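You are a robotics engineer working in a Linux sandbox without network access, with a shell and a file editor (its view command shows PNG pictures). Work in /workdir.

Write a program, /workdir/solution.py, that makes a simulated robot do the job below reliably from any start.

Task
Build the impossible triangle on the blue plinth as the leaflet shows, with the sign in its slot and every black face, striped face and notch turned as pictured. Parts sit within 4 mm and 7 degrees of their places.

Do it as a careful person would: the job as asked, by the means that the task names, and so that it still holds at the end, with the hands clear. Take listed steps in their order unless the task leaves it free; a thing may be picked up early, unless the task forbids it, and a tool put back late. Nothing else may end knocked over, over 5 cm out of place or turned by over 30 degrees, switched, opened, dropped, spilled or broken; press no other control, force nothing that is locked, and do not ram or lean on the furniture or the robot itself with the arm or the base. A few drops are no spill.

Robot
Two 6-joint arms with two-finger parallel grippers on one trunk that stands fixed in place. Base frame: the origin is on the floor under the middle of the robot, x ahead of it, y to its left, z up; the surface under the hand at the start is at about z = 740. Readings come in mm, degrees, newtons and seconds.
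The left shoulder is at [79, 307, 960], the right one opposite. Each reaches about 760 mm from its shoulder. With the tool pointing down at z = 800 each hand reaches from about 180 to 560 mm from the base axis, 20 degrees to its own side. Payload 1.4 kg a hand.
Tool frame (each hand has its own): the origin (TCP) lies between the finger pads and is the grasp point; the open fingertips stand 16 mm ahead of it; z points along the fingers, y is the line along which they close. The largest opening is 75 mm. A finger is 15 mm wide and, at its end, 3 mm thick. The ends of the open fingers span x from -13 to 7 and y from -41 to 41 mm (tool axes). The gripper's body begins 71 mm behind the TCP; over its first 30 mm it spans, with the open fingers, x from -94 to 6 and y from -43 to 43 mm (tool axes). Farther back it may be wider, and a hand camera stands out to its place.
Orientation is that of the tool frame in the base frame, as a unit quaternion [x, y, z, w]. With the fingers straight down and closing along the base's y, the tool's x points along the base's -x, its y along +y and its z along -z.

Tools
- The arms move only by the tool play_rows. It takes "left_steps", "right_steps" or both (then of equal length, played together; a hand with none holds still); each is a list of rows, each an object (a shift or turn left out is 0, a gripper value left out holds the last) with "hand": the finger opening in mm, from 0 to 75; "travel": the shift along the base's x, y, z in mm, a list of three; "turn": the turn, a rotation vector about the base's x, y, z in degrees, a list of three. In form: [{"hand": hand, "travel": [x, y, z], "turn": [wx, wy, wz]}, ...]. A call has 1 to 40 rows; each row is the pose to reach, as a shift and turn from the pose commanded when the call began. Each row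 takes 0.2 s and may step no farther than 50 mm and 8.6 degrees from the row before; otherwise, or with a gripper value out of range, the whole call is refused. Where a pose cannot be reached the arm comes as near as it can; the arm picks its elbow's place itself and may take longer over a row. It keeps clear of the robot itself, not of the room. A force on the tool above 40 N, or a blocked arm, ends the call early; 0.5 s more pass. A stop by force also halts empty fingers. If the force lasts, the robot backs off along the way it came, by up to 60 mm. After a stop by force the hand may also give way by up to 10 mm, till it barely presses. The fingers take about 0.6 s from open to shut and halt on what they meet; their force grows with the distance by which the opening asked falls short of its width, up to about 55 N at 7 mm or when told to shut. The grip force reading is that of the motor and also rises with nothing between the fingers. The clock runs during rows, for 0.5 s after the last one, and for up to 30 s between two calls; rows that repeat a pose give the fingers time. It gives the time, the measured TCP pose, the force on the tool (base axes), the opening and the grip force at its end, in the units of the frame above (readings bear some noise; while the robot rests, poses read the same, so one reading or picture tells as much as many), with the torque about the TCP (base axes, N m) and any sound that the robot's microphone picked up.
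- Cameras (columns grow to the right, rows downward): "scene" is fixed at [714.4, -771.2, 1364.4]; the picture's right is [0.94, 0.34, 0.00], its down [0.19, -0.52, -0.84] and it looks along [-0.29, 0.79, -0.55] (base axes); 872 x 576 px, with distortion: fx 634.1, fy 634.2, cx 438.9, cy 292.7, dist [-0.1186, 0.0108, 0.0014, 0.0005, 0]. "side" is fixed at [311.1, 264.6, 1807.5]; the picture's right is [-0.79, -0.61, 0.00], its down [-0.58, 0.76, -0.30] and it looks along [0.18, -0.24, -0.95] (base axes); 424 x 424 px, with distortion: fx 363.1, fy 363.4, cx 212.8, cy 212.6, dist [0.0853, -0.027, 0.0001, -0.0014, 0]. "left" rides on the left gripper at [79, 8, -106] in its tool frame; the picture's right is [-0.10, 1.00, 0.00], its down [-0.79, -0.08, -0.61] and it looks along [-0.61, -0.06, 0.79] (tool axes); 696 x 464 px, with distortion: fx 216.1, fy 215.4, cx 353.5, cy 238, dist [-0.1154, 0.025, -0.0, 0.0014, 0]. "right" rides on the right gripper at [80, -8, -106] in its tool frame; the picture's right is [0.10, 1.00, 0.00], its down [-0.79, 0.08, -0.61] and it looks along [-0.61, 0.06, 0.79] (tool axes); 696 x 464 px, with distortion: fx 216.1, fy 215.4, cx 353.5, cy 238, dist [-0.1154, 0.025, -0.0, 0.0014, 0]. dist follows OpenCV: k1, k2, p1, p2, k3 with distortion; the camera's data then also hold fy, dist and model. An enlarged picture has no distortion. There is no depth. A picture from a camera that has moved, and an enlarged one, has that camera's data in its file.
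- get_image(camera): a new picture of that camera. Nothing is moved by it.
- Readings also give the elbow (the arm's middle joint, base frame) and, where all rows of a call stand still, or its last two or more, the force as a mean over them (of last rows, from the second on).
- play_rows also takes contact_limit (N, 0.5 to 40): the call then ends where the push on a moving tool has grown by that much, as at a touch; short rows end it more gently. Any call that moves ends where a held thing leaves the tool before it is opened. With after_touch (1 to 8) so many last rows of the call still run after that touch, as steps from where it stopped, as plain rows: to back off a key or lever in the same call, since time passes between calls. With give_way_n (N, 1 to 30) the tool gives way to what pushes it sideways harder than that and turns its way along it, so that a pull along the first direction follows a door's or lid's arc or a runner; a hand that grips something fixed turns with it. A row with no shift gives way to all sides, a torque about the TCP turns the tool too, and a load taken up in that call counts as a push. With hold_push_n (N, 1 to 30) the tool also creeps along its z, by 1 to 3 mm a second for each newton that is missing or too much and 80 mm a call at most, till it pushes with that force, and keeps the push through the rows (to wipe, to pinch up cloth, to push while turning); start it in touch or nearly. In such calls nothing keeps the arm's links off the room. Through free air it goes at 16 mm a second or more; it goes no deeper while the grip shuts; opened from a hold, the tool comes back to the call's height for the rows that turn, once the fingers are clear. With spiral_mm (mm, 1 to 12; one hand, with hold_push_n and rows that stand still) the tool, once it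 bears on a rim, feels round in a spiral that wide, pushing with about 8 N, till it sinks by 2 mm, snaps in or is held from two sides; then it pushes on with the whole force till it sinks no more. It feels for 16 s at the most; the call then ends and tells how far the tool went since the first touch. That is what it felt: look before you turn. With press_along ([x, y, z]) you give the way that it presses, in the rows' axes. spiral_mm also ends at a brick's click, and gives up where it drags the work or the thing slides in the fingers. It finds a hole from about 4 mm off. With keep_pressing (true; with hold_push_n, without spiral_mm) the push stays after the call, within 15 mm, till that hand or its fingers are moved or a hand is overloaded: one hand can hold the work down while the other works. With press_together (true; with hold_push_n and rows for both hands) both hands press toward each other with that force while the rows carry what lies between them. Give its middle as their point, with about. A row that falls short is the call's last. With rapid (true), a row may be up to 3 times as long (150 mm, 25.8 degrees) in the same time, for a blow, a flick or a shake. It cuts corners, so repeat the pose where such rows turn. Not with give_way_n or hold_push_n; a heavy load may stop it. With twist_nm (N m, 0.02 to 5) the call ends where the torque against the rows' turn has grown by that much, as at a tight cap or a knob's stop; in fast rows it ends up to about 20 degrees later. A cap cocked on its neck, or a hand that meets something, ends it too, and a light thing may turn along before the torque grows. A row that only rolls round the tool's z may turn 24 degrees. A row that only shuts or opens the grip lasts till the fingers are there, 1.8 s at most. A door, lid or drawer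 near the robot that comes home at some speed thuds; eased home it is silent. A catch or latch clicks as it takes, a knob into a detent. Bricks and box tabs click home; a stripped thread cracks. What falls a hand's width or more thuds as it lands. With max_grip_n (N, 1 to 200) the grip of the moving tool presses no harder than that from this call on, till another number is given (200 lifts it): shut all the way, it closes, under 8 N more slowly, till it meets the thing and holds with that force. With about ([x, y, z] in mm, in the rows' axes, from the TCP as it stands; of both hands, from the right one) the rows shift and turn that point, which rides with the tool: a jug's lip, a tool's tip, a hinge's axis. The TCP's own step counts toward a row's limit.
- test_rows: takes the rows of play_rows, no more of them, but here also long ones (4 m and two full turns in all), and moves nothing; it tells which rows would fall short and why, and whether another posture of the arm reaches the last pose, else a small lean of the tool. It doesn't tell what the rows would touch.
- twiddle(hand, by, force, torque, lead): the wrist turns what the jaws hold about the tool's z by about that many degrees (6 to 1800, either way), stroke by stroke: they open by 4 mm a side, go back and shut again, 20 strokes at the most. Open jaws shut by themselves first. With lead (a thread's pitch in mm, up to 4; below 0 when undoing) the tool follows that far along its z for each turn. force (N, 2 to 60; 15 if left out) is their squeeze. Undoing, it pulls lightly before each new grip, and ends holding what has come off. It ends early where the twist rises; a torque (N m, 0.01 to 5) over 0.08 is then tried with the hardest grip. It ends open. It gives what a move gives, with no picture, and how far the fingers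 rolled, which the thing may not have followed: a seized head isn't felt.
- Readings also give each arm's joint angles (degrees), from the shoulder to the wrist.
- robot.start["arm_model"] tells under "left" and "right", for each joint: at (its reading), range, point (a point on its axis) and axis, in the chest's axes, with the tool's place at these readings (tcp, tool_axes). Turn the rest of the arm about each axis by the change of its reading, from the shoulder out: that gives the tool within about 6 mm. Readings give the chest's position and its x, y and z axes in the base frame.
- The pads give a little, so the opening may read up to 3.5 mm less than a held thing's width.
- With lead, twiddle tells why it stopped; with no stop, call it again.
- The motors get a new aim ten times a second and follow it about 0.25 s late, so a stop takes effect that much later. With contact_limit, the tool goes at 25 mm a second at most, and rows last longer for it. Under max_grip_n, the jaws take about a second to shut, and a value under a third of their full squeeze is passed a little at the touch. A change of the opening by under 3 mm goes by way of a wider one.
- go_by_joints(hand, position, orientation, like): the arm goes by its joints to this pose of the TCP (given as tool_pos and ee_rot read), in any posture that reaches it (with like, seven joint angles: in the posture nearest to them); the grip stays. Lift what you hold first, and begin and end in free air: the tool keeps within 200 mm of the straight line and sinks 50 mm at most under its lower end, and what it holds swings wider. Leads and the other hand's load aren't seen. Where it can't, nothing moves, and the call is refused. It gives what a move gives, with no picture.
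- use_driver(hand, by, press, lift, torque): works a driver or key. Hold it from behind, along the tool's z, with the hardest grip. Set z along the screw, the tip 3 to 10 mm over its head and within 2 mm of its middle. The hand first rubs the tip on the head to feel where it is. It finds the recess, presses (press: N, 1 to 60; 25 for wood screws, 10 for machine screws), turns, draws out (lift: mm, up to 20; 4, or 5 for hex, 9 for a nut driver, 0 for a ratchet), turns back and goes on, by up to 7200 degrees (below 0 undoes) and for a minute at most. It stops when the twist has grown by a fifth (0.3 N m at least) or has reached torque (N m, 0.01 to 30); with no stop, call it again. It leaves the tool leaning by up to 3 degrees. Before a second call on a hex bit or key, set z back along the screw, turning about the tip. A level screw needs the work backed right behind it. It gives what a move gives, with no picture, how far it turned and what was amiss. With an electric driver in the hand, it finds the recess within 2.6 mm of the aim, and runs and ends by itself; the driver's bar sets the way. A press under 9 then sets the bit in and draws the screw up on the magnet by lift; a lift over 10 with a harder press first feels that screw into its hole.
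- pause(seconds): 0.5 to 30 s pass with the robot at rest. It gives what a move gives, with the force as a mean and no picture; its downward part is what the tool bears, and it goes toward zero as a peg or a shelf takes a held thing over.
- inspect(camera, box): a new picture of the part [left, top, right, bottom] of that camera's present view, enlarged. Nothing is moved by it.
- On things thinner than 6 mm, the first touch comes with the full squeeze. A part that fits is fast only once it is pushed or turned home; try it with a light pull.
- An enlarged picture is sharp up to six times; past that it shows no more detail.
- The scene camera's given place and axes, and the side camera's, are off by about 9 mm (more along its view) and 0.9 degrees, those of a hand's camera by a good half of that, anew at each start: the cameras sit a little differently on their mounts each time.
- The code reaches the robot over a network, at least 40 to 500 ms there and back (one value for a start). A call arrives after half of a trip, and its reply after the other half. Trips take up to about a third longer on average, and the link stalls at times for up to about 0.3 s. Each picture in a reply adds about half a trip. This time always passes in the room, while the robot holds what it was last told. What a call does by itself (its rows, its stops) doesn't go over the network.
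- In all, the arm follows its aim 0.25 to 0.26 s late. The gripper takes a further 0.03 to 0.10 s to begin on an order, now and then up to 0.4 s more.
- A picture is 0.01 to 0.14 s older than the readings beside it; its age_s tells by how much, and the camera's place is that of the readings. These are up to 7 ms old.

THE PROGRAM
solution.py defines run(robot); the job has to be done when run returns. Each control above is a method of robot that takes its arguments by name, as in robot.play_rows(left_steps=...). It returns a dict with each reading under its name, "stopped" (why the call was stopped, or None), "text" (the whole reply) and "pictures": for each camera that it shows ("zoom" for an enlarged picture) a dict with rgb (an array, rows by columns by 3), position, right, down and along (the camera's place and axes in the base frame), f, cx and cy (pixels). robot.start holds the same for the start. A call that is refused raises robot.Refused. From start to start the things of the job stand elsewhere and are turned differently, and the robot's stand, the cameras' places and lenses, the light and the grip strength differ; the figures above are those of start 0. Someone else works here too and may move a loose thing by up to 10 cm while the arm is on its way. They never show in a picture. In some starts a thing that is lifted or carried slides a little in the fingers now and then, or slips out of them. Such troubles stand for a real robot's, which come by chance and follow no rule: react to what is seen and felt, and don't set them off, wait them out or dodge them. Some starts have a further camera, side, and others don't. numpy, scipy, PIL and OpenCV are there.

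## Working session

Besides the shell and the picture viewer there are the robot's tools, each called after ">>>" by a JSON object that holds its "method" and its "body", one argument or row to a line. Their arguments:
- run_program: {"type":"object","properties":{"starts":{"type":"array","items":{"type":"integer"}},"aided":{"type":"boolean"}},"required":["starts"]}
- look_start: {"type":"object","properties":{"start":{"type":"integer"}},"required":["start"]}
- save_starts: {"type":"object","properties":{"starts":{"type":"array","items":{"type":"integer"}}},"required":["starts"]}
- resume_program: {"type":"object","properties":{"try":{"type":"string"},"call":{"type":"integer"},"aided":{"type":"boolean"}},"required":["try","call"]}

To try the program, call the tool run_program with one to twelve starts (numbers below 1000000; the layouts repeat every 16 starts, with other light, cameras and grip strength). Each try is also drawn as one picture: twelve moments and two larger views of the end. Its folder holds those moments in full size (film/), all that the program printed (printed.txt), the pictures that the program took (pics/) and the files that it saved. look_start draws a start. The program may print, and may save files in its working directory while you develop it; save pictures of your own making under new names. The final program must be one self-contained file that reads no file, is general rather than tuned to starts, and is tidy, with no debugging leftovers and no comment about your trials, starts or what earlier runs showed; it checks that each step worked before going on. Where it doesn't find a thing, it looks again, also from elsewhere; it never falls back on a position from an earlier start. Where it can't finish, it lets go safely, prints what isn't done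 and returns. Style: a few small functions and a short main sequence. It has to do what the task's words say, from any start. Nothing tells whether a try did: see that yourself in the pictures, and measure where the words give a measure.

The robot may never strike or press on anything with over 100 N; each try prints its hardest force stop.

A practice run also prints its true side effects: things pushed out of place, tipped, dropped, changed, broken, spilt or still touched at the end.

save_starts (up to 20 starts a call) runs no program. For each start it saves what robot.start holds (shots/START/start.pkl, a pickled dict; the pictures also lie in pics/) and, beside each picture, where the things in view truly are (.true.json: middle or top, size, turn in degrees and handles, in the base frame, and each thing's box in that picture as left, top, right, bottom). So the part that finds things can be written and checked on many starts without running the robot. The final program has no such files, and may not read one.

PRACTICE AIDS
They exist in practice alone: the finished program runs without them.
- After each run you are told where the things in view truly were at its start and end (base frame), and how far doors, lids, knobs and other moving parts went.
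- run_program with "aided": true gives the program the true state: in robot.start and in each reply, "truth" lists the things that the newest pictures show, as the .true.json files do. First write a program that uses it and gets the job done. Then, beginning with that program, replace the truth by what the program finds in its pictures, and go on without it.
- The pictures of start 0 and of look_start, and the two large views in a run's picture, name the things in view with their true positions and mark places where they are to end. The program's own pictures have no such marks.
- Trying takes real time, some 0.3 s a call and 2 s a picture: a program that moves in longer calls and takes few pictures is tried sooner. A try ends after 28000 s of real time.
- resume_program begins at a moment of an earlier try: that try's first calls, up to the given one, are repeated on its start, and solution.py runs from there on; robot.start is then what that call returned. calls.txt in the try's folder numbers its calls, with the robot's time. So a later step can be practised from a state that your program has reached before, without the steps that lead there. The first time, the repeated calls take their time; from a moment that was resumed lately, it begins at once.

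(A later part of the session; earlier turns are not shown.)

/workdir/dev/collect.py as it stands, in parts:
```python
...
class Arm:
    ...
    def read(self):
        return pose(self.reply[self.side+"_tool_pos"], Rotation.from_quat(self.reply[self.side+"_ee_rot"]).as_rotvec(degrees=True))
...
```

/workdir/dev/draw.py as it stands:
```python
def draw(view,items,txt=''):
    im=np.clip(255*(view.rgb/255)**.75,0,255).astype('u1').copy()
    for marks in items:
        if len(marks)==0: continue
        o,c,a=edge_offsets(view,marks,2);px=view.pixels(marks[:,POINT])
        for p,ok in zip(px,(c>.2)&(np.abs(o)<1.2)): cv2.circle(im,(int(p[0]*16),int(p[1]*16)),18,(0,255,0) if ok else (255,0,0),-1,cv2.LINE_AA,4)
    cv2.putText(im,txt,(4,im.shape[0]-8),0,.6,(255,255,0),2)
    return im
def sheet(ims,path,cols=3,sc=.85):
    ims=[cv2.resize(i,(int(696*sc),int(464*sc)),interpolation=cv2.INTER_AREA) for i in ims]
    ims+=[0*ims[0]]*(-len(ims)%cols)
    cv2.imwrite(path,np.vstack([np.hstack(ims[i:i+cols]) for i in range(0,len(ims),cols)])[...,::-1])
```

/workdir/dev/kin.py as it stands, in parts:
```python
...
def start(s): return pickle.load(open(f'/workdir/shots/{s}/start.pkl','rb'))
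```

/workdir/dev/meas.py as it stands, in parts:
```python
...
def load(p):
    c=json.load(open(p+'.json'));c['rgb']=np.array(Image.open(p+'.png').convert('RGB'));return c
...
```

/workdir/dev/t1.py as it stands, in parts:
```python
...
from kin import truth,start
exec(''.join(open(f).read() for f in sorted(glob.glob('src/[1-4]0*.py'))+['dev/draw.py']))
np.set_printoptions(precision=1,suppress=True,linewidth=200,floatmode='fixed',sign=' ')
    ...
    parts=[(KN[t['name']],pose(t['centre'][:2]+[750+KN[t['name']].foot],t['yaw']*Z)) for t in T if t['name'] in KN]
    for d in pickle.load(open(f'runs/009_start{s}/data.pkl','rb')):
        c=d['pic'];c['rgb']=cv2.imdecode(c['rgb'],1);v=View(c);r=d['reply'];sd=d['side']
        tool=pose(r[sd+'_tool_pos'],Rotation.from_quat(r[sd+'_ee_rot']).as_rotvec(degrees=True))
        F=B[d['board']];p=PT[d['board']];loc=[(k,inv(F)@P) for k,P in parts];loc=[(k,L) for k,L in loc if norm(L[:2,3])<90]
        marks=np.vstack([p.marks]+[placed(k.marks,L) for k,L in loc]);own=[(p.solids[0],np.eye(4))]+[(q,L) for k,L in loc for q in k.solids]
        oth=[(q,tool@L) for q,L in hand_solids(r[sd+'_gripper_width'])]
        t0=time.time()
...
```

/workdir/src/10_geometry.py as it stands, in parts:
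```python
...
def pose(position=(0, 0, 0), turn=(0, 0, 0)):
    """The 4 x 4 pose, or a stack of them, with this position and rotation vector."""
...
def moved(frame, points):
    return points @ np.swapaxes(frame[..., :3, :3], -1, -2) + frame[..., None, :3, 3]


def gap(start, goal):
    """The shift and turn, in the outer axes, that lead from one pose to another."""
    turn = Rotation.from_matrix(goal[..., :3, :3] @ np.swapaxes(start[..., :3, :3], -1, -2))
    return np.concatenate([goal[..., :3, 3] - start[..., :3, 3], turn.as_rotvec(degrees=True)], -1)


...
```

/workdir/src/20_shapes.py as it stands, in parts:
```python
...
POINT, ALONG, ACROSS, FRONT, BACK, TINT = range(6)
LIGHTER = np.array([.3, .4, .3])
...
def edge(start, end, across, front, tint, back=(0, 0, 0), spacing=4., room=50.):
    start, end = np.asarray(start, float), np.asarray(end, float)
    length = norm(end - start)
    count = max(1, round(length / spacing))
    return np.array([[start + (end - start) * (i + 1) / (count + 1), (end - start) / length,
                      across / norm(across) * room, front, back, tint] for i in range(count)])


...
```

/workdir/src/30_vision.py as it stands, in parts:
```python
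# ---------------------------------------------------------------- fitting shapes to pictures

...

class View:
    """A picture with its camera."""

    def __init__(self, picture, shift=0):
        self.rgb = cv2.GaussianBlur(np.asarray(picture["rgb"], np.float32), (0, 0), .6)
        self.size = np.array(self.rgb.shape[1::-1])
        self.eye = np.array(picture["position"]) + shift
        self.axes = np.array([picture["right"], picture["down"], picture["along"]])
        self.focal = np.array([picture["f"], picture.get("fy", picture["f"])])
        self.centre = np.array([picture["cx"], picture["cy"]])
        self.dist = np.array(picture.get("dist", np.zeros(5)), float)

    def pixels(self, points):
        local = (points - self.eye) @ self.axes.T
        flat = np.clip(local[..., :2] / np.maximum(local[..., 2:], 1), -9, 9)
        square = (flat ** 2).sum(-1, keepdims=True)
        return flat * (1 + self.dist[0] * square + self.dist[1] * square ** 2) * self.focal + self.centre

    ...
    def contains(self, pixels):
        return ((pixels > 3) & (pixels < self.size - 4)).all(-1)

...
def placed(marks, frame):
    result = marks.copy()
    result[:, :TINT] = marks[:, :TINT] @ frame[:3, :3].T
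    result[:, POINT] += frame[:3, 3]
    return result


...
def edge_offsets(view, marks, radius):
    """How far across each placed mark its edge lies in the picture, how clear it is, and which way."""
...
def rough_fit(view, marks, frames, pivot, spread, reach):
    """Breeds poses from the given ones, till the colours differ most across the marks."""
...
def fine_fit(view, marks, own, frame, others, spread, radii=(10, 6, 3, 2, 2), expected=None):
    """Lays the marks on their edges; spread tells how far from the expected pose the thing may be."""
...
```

View /workdir/view/a.png

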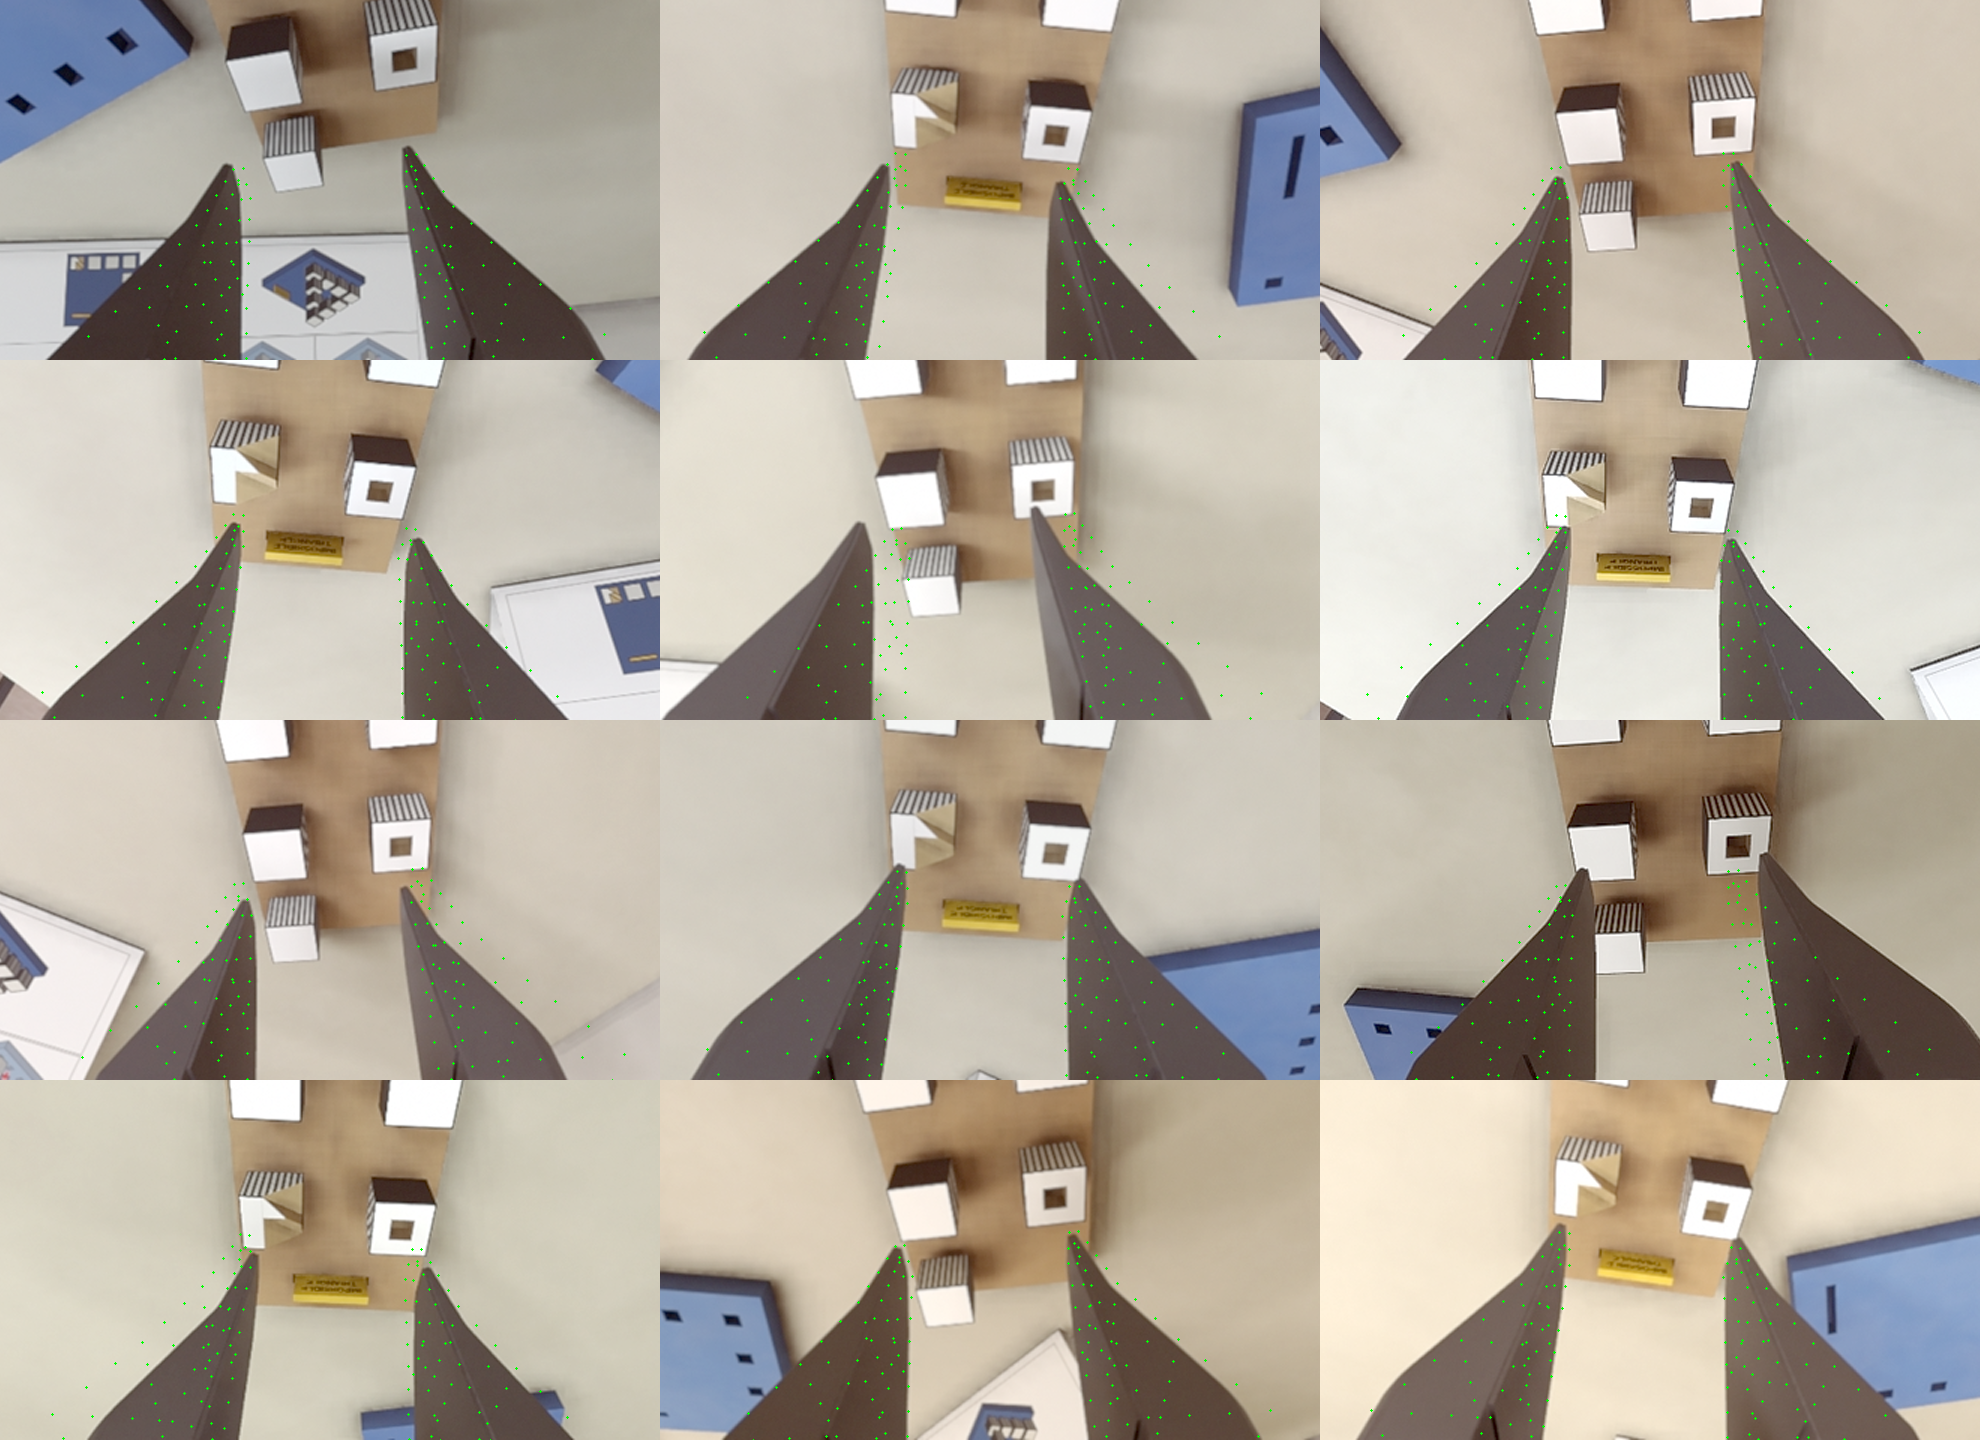

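```bash
cd /workdir && cat > dev/fing.py <<'EOF'
import sys,pickle,glob;sys.path.insert(0,'dev')
from kin import truth,start
from scipy.optimize import least_squares
exec(''.join(open(f).read() for f in sorted(glob.glob('src/[1-4]0*.py'))+['dev/draw.py']))
np.set_printoptions(precision=1,suppress=True,linewidth=200)
V=np.array([(-45,3,-29),(-12,0,10),(6,1,15),(6,3,15),(0,8.5,-12),(0,20,-40.)])
def fm(V,w):
    out=[]
    for side in(-1,1):
        P=(V+w/2*Y)*(1,side,1)
        for a,b,n,ac in zip(P,P[1:],(12,5,2,10,10),(-side*Y,-side*Y,Z,side*Y,side*Y)):
            out.append(edge(a,b,ac,X-Z,LIGHTER,spacing=norm(b-a)/n))
    return np.vstack(out)
pics=[]
def tl(r,sd): return pose(r[sd+'_tool_pos'],Rotation.from_quat(r[sd+'_ee_rot']).as_rotvec(degrees=True))
for s in range(16):
    st=start(s)
    for i,sd in enumerate(('left','right')):
        pics.append((2*s+i,View(st['pictures'][sd]),tl(st,sd),st[sd+'_gripper_width']))
        if s in (1,2,8,9,11,15):
            for d in [d for d in pickle.load(open(f'runs/009_start{s}/data.pkl','rb')) if d['side']==sd and d['board']!='plinth'][-2:]:
                c=d['pic'];c['rgb']=cv2.imdecode(c['rgb'],1);pics.append((2*s+i,View(c),tl(d['reply'],sd),d['reply'][sd+'_gripper_width']))
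sp=np.array([3,3,3,.3,.3,.3]);E=np.zeros((32,6))
for k,v,T,w in pics:
    m=fm(V,w);f=rough_fit(v,m,T[None],v.eye,sp*1.5,5);f=fine_fit(v,m,[],f,[],sp,(6,4,3,3),T);E[k]=gap(np.eye(4),inv(T)@f.pose)
V0=V.copy()
for it,rad in enumerate((6,4,3,2)):
    obs=[]
    for k,v,T,w in pics:
        m=placed(fm(V,w),T@pose(E[k,:3],E[k,3:]));o,c,a=edge_offsets(v,m,rad);px=v.pixels(m[:,POINT]);obs.append((px+o[:,None]*a,a,c*v.contains(px)))
    def res(x):
        V=x[:18].reshape(6,3);E=x[18:].reshape(32,6);r=[(E/sp).ravel()*.3,(V-V0).ravel()/30]
        m=fm(V,0)[:,POINT];sg=np.repeat([-1,1],len(m)//2)[:,None]*Y/2;PE=pose(E[:,:3],E[:,3:])
        for (k,v,T,w),(p,a,c) in zip(pics,obs): r.append(((v.pixels(moved(T@PE[k],m+sg*w))-p)*a).sum(1)*c)
        return np.concatenate(r)
    R=least_squares(res,np.r_[V.ravel(),E.ravel()],loss='soft_l1',f_scale=.7,max_nfev=8)
    V=R.x[:18].reshape(6,3);E=R.x[18:].reshape(32,6);print(V.round(1).tolist(),np.abs(R.fun).mean())
print(E.mean(0),E.std(0),np.abs(E).max(0))
sheet([draw(v,[placed(fm(V,w),T@pose(E[k,:3],E[k,3:]))]) for k,v,T,w in pics if w<60][::4],'view/a.png')
EOF
python3 dev/fing.py
```

```text
[[-44.3, 1.7, -29.3], [-10.3, -0.2, 9.3], [4.9, 1.0, 13.5], [2.9, 1.6, 16.5], [1.6, 8.0, -14.1], [1.3, 19.2, -40.3]] 0.5744762877275789
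[[-41.2, 1.4, -26.6], [-8.1, -0.1, 12.6], [5.2, 1.2, 15.3], [4.3, 2.1, 16.8], [3.9, 8.0, -13.3], [3.8, 19.8, -41.1]] 0.5238320021033136
[[-40.6, 1.4, -25.9], [-7.5, -0.1, 12.7], [3.7, 0.9, 15.6], [4.9, 2.6, 13.4], [4.1, 8.1, -13.0], [4.0, 20.2, -41.3]] 0.5011449722970822
[[-37.9, 1.4, -22.3], [-5.8, -0.3, 13.5], [5.1, 0.7, 16.9], [6.5, 2.7, 14.6], [5.8, 7.9, -11.4], [5.3, 21.5, -42.3]] 0.41834616532134977
[-0.  -1.3  0.1  0.1 -0.  -0.1] [4.5 4.  4.7 0.6 0.2 0.7] [12.8 12.5 11.8  1.5  0.7  3. ]
```

View /workdir/view/a.png

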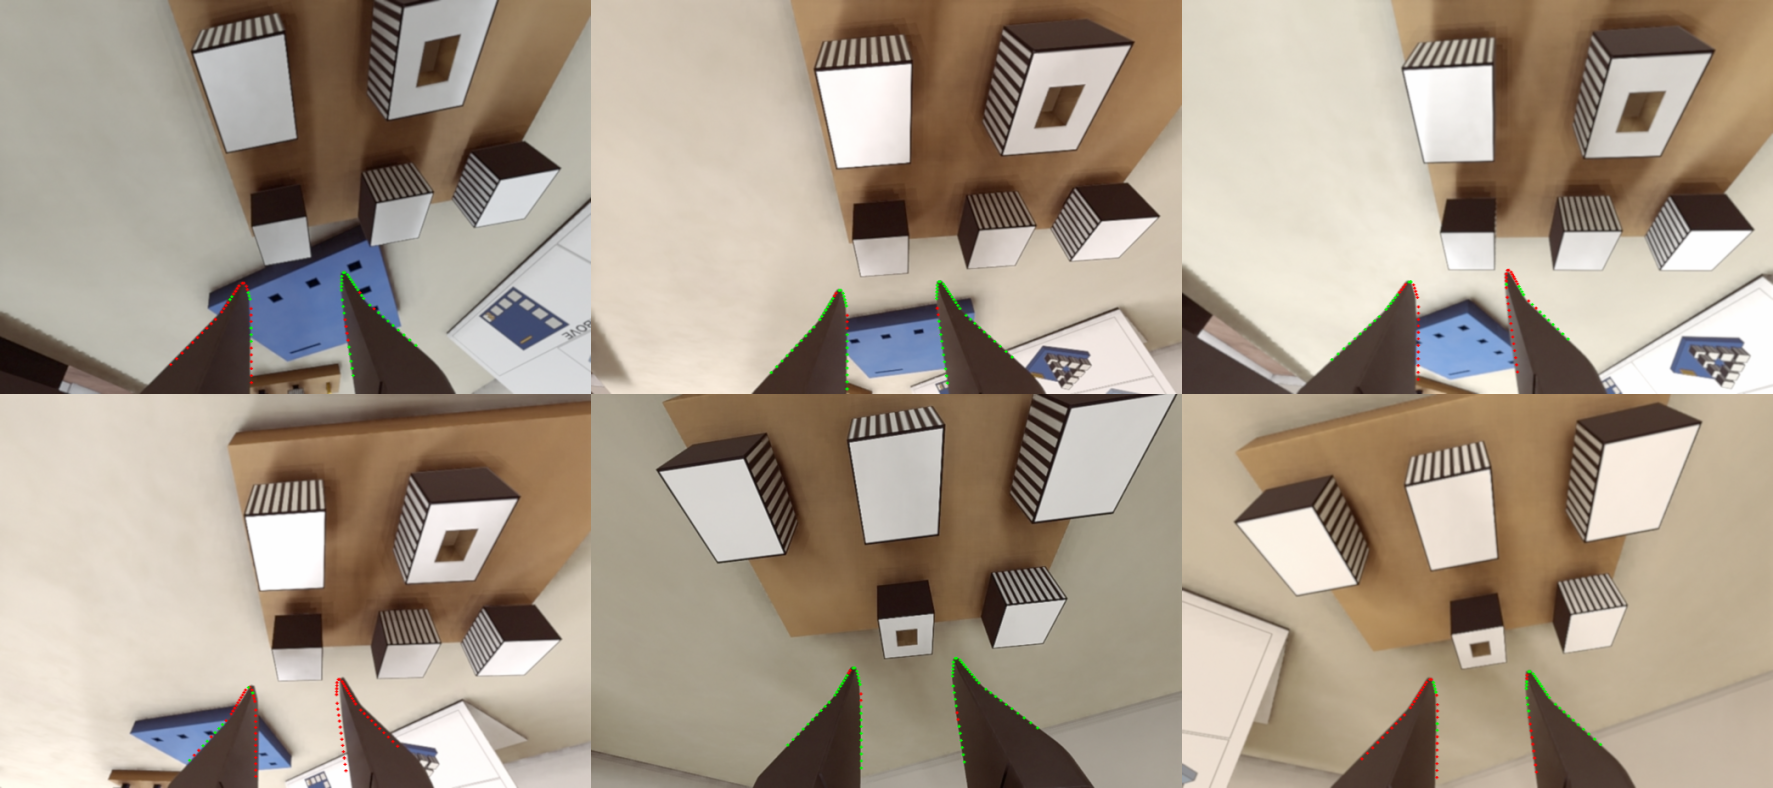

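```bash
cd /workdir && cat > /tmp/a.py <<'EOF'
import sys,pickle,glob;sys.path.insert(0,'dev')
from kin import truth,start
exec(''.join(open(f).read() for f in sorted(glob.glob('src/[1-4]0*.py'))+['dev/draw.py']))
np.set_printoptions(precision=3,suppress=True,linewidth=200)
def tl(r,sd): return pose(r[sd+'_tool_pos'],Rotation.from_quat(r[sd+'_ee_rot']).as_rotvec(degrees=True))
for s in (1,9):
    st=start(s)
    for sd in('left',):
        c=st['pictures'][sd];T=tl(st,sd);print(s,moved(inv(T),np.array([c['position']])),c['along']@T[:3,:3],c['right']@T[:3,:3],{k:v for k,v in c.items() if k!='rgb'})
        for d in [d for d in pickle.load(open(f'runs/009_start{s}/data.pkl','rb')) if d['side']==sd]:
            c=d['pic'];T=tl(d['reply'],sd);print('  ',moved(inv(T),np.array([c['position']])),c['along']@T[:3,:3],c['right']@T[:3,:3],c['cx'],c['cy'],c['f'],c.get('age_s'))
print([ (start(s)['pictures']['left']['f'],start(s)['pictures']['left']['cx'],start(s)['pictures']['left']['cy'],start(s)['pictures']['left']['rgb'].shape) for s in range(16)])
EOF
python3 /tmp/a.py
```

```text
1 [[  79.152    8.851 -106.304]] [-0.609 -0.061  0.791] [-0.098  0.995  0.002] {'position': array([ 206. ,  442.6, 1068.1]), 'right': array([0.092, 0.996, 0.01 ]), 'down': array([ 0.788, -0.079,  0.611]), 'along': array([ 0.609, -0.048, -0.792]), 'f': 216.1, 'cx': 353.5, 'cy': 238.0, 'fy': 215.4, 'dist': array([-0.115,  0.025, -0.   ,  0.001,  0.   ]), 'model': 'radial', 'age_s': 0.015}
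   [[  79.239    8.472 -106.25 ]] [-0.609 -0.061  0.791] [-0.097  0.995  0.001] 351.7 362.4 298.0 0.021
   [[  78.752    7.733 -106.134]] [-0.609 -0.06   0.791] [-0.099  0.995 -0.   ] 351.7 362.4 298.0 0.038
   [[  80.437    7.77  -106.435]] [-0.61  -0.059  0.79 ] [-0.097  0.995 -0.   ] 351.7 362.4 298.0 0.03
   [[  79.528    8.611 -106.074]] [-0.61  -0.062  0.79 ] [-0.097  0.995  0.003] 351.7 362.4 298.0 0.038
   [[  79.652    8.166 -106.163]] [-0.611 -0.06   0.79 ] [-0.096  0.995  0.002] 351.7 362.4 298.0 0.028
   [[  80.266    8.065 -106.452]] [-0.61  -0.059  0.79 ] [-0.097  0.995 -0.001] 351.7 362.4 298.0 0.039
   [[  80.184    8.349 -106.729]] [-0.61 -0.06  0.79] [-0.096  0.995  0.001] 351.7 362.4 298.0 0.031
9 [[  75.9      7.479 -103.241]] [-0.609 -0.059  0.791] [-0.097  0.995 -0.001] {'position': array([ 213.8,  426.8, 1064.1]), 'right': array([0.095, 0.995, 0.009]), 'down': array([ 0.79 , -0.081,  0.608]), 'along': array([ 0.606, -0.051, -0.794]), 'f': 216.1, 'cx': 353.5, 'cy': 238.0, 'fy': 215.4, 'dist': array([-0.115,  0.025, -0.   ,  0.001,  0.   ]), 'model': 'radial', 'age_s': 0.113}
   [[  77.085    7.013 -102.298]] [-0.608 -0.058  0.792] [-0.097  0.995 -0.002] 351.7 362.4 298.0 0.123
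   [[  76.902    8.788 -103.066]] [-0.609 -0.058  0.791] [-0.095  0.995 -0.   ] 351.7 362.4 298.0 0.133
   [[  76.255    6.987 -103.369]] [-0.611 -0.059  0.79 ] [-0.097  0.995  0.   ] 351.7 362.4 298.0 0.139
   [[  76.305    6.797 -103.028]] [-0.609 -0.059  0.791] [-0.096  0.995 -0.001] 351.7 362.4 298.0 0.113
   [[  76.032    9.036 -102.909]] [-0.611 -0.061  0.79 ] [-0.098  0.995  0.001] 351.7 362.4 298.0 0.109
   [[  76.518    8.494 -102.967]] [-0.61  -0.059  0.79 ] [-0.097  0.995 -0.   ] 351.7 362.4 298.0 0.139
[(216.1, 353.5, 238.0, (464, 696, 3)), (216.1, 353.5, 238.0, (464, 696, 3)), (216.1, 353.5, 238.0, (464, 696, 3)), (216.1, 353.5, 238.0, (464, 696, 3)), (216.1, 353.5, 238.0, (464, 696, 3)), (216.1, 353.5, 238.0, (464, 696, 3)), (216.1, 353.5, 238.0, (464, 696, 3)), (216.1, 353.5, 238.0, (464, 696, 3)), (216.1, 353.5, 238.0, (464, 696, 3)), (216.1, 353.5, 238.0, (464, 696, 3)), (216.1, 353.5, 238.0, (464, 696, 3)), (216.1, 353.5, 238.0, (464, 696, 3)), (216.1, 353.5, 238.0, (464, 696, 3)), (216.1, 353.5, 238.0, (464, 696, 3)), (216.1, 353.5, 238.0, (464, 696, 3)), (216.1, 353.5, 238.0, (464, 696, 3))]
```

```bash
cd /workdir && python3 - <<'EOF'
s=open('src/30_vision.py').read()
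s=s.replace('''class View:
    """A picture with its camera."""

    def __init__(self, picture, shift=0):
''','''def camera_pose(picture):
    axes = np.array([picture["right"], picture["down"], picture["along"]])
    return pose(picture["position"], Rotation.from_matrix(axes.T).as_rotvec(degrees=True))


class View:
    """A picture, with the pose that its camera is taken to have."""

    def __init__(self, picture, camera):
''').replace('''        self.eye = np.array(picture["position"]) + shift
        self.axes = np.array([picture["right"], picture["down"], picture["along"]])
''','''        self.eye, self.axes = camera[:3, 3], camera[:3, :3].T
''')
open('src/30_vision.py','w').write(s)
s=open('dev/fing.py').read()
s=s.replace("pics.append((2*s+i,View(st['pictures'][sd]),tl(st,sd),","M=inv(tl(st,sd))@camera_pose(st['pictures'][sd]);pics.append((2*s+i,View(st['pictures'][sd],M),np.eye(4),").replace("View(c),tl(d['reply'],sd)","View(c,M),np.eye(4)").replace("(6,4,3,2)","(6,4,3,3,2,2)").replace("sp=np.array([3,3,3,.3,.3,.3])","sp=np.array([4,4,4,.5,.5,.5])")
s=s.replace("V=np.array([(-45,3,-29),(-12,0,10),(6,1,15),(6,3,15),(0,8.5,-12),(0,20,-40.)])","V=np.array([[-37.9, 1.4, -22.3], [-5.8, -0.3, 13.5], [5.1, 0.7, 16], [6., 2.7, 16], [5.8, 7.9, -11.4], [5.3, 21.5, -42.3]])")
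open('dev/fing.py','w').write(s)
EOF
python3 dev/fing.py
```

```text
[[-36.3, 0.9, -23.3], [-5.8, -0.4, 13.2], [5.4, 0.2, 15.4], [6.9, 2.3, 14.4], [7.5, 6.8, -13.6], [8.3, 18.1, -42.6]] 0.18778635045332775
[[-36.1, 0.8, -23.0], [-5.9, -0.4, 13.0], [5.4, 0.2, 15.5], [6.9, 2.3, 14.4], [7.5, 6.8, -13.6], [8.5, 19.4, -46.1]] 0.16306098150583045
[[-36.8, 0.9, -23.8], [-5.8, -0.4, 12.8], [5.4, 0.2, 15.5], [6.9, 2.3, 14.3], [7.5, 6.8, -13.6], [8.0, 14.8, -34.0]] 0.15463328083834865
[[-36.6, 0.9, -23.5], [-5.9, -0.4, 12.9], [5.4, 0.2, 15.6], [6.8, 2.3, 14.4], [7.6, 6.8, -13.7], [8.6, 19.0, -45.3]] 0.15098534759744756
[[-37.3, 0.9, -24.2], [-5.9, -0.4, 12.9], [5.4, 0.2, 15.7], [6.9, 2.3, 14.4], [7.5, 6.8, -13.5], [8.6, 23.0, -55.0]] 0.14769783574622497
[[-36.6, 0.9, -23.7], [-5.9, -0.4, 12.7], [5.4, 0.2, 15.6], [6.9, 2.3, 14.1], [7.5, 6.8, -13.5], [8.5, 13.0, -31.0]] 0.15888646545396032
[-0.  -1.2  0.   0.3 -0.   0.1] [4.3 3.8 4.7 0.4 0.2 0.4] [12.6 10.7 12.   1.3  0.6  1.1]
```

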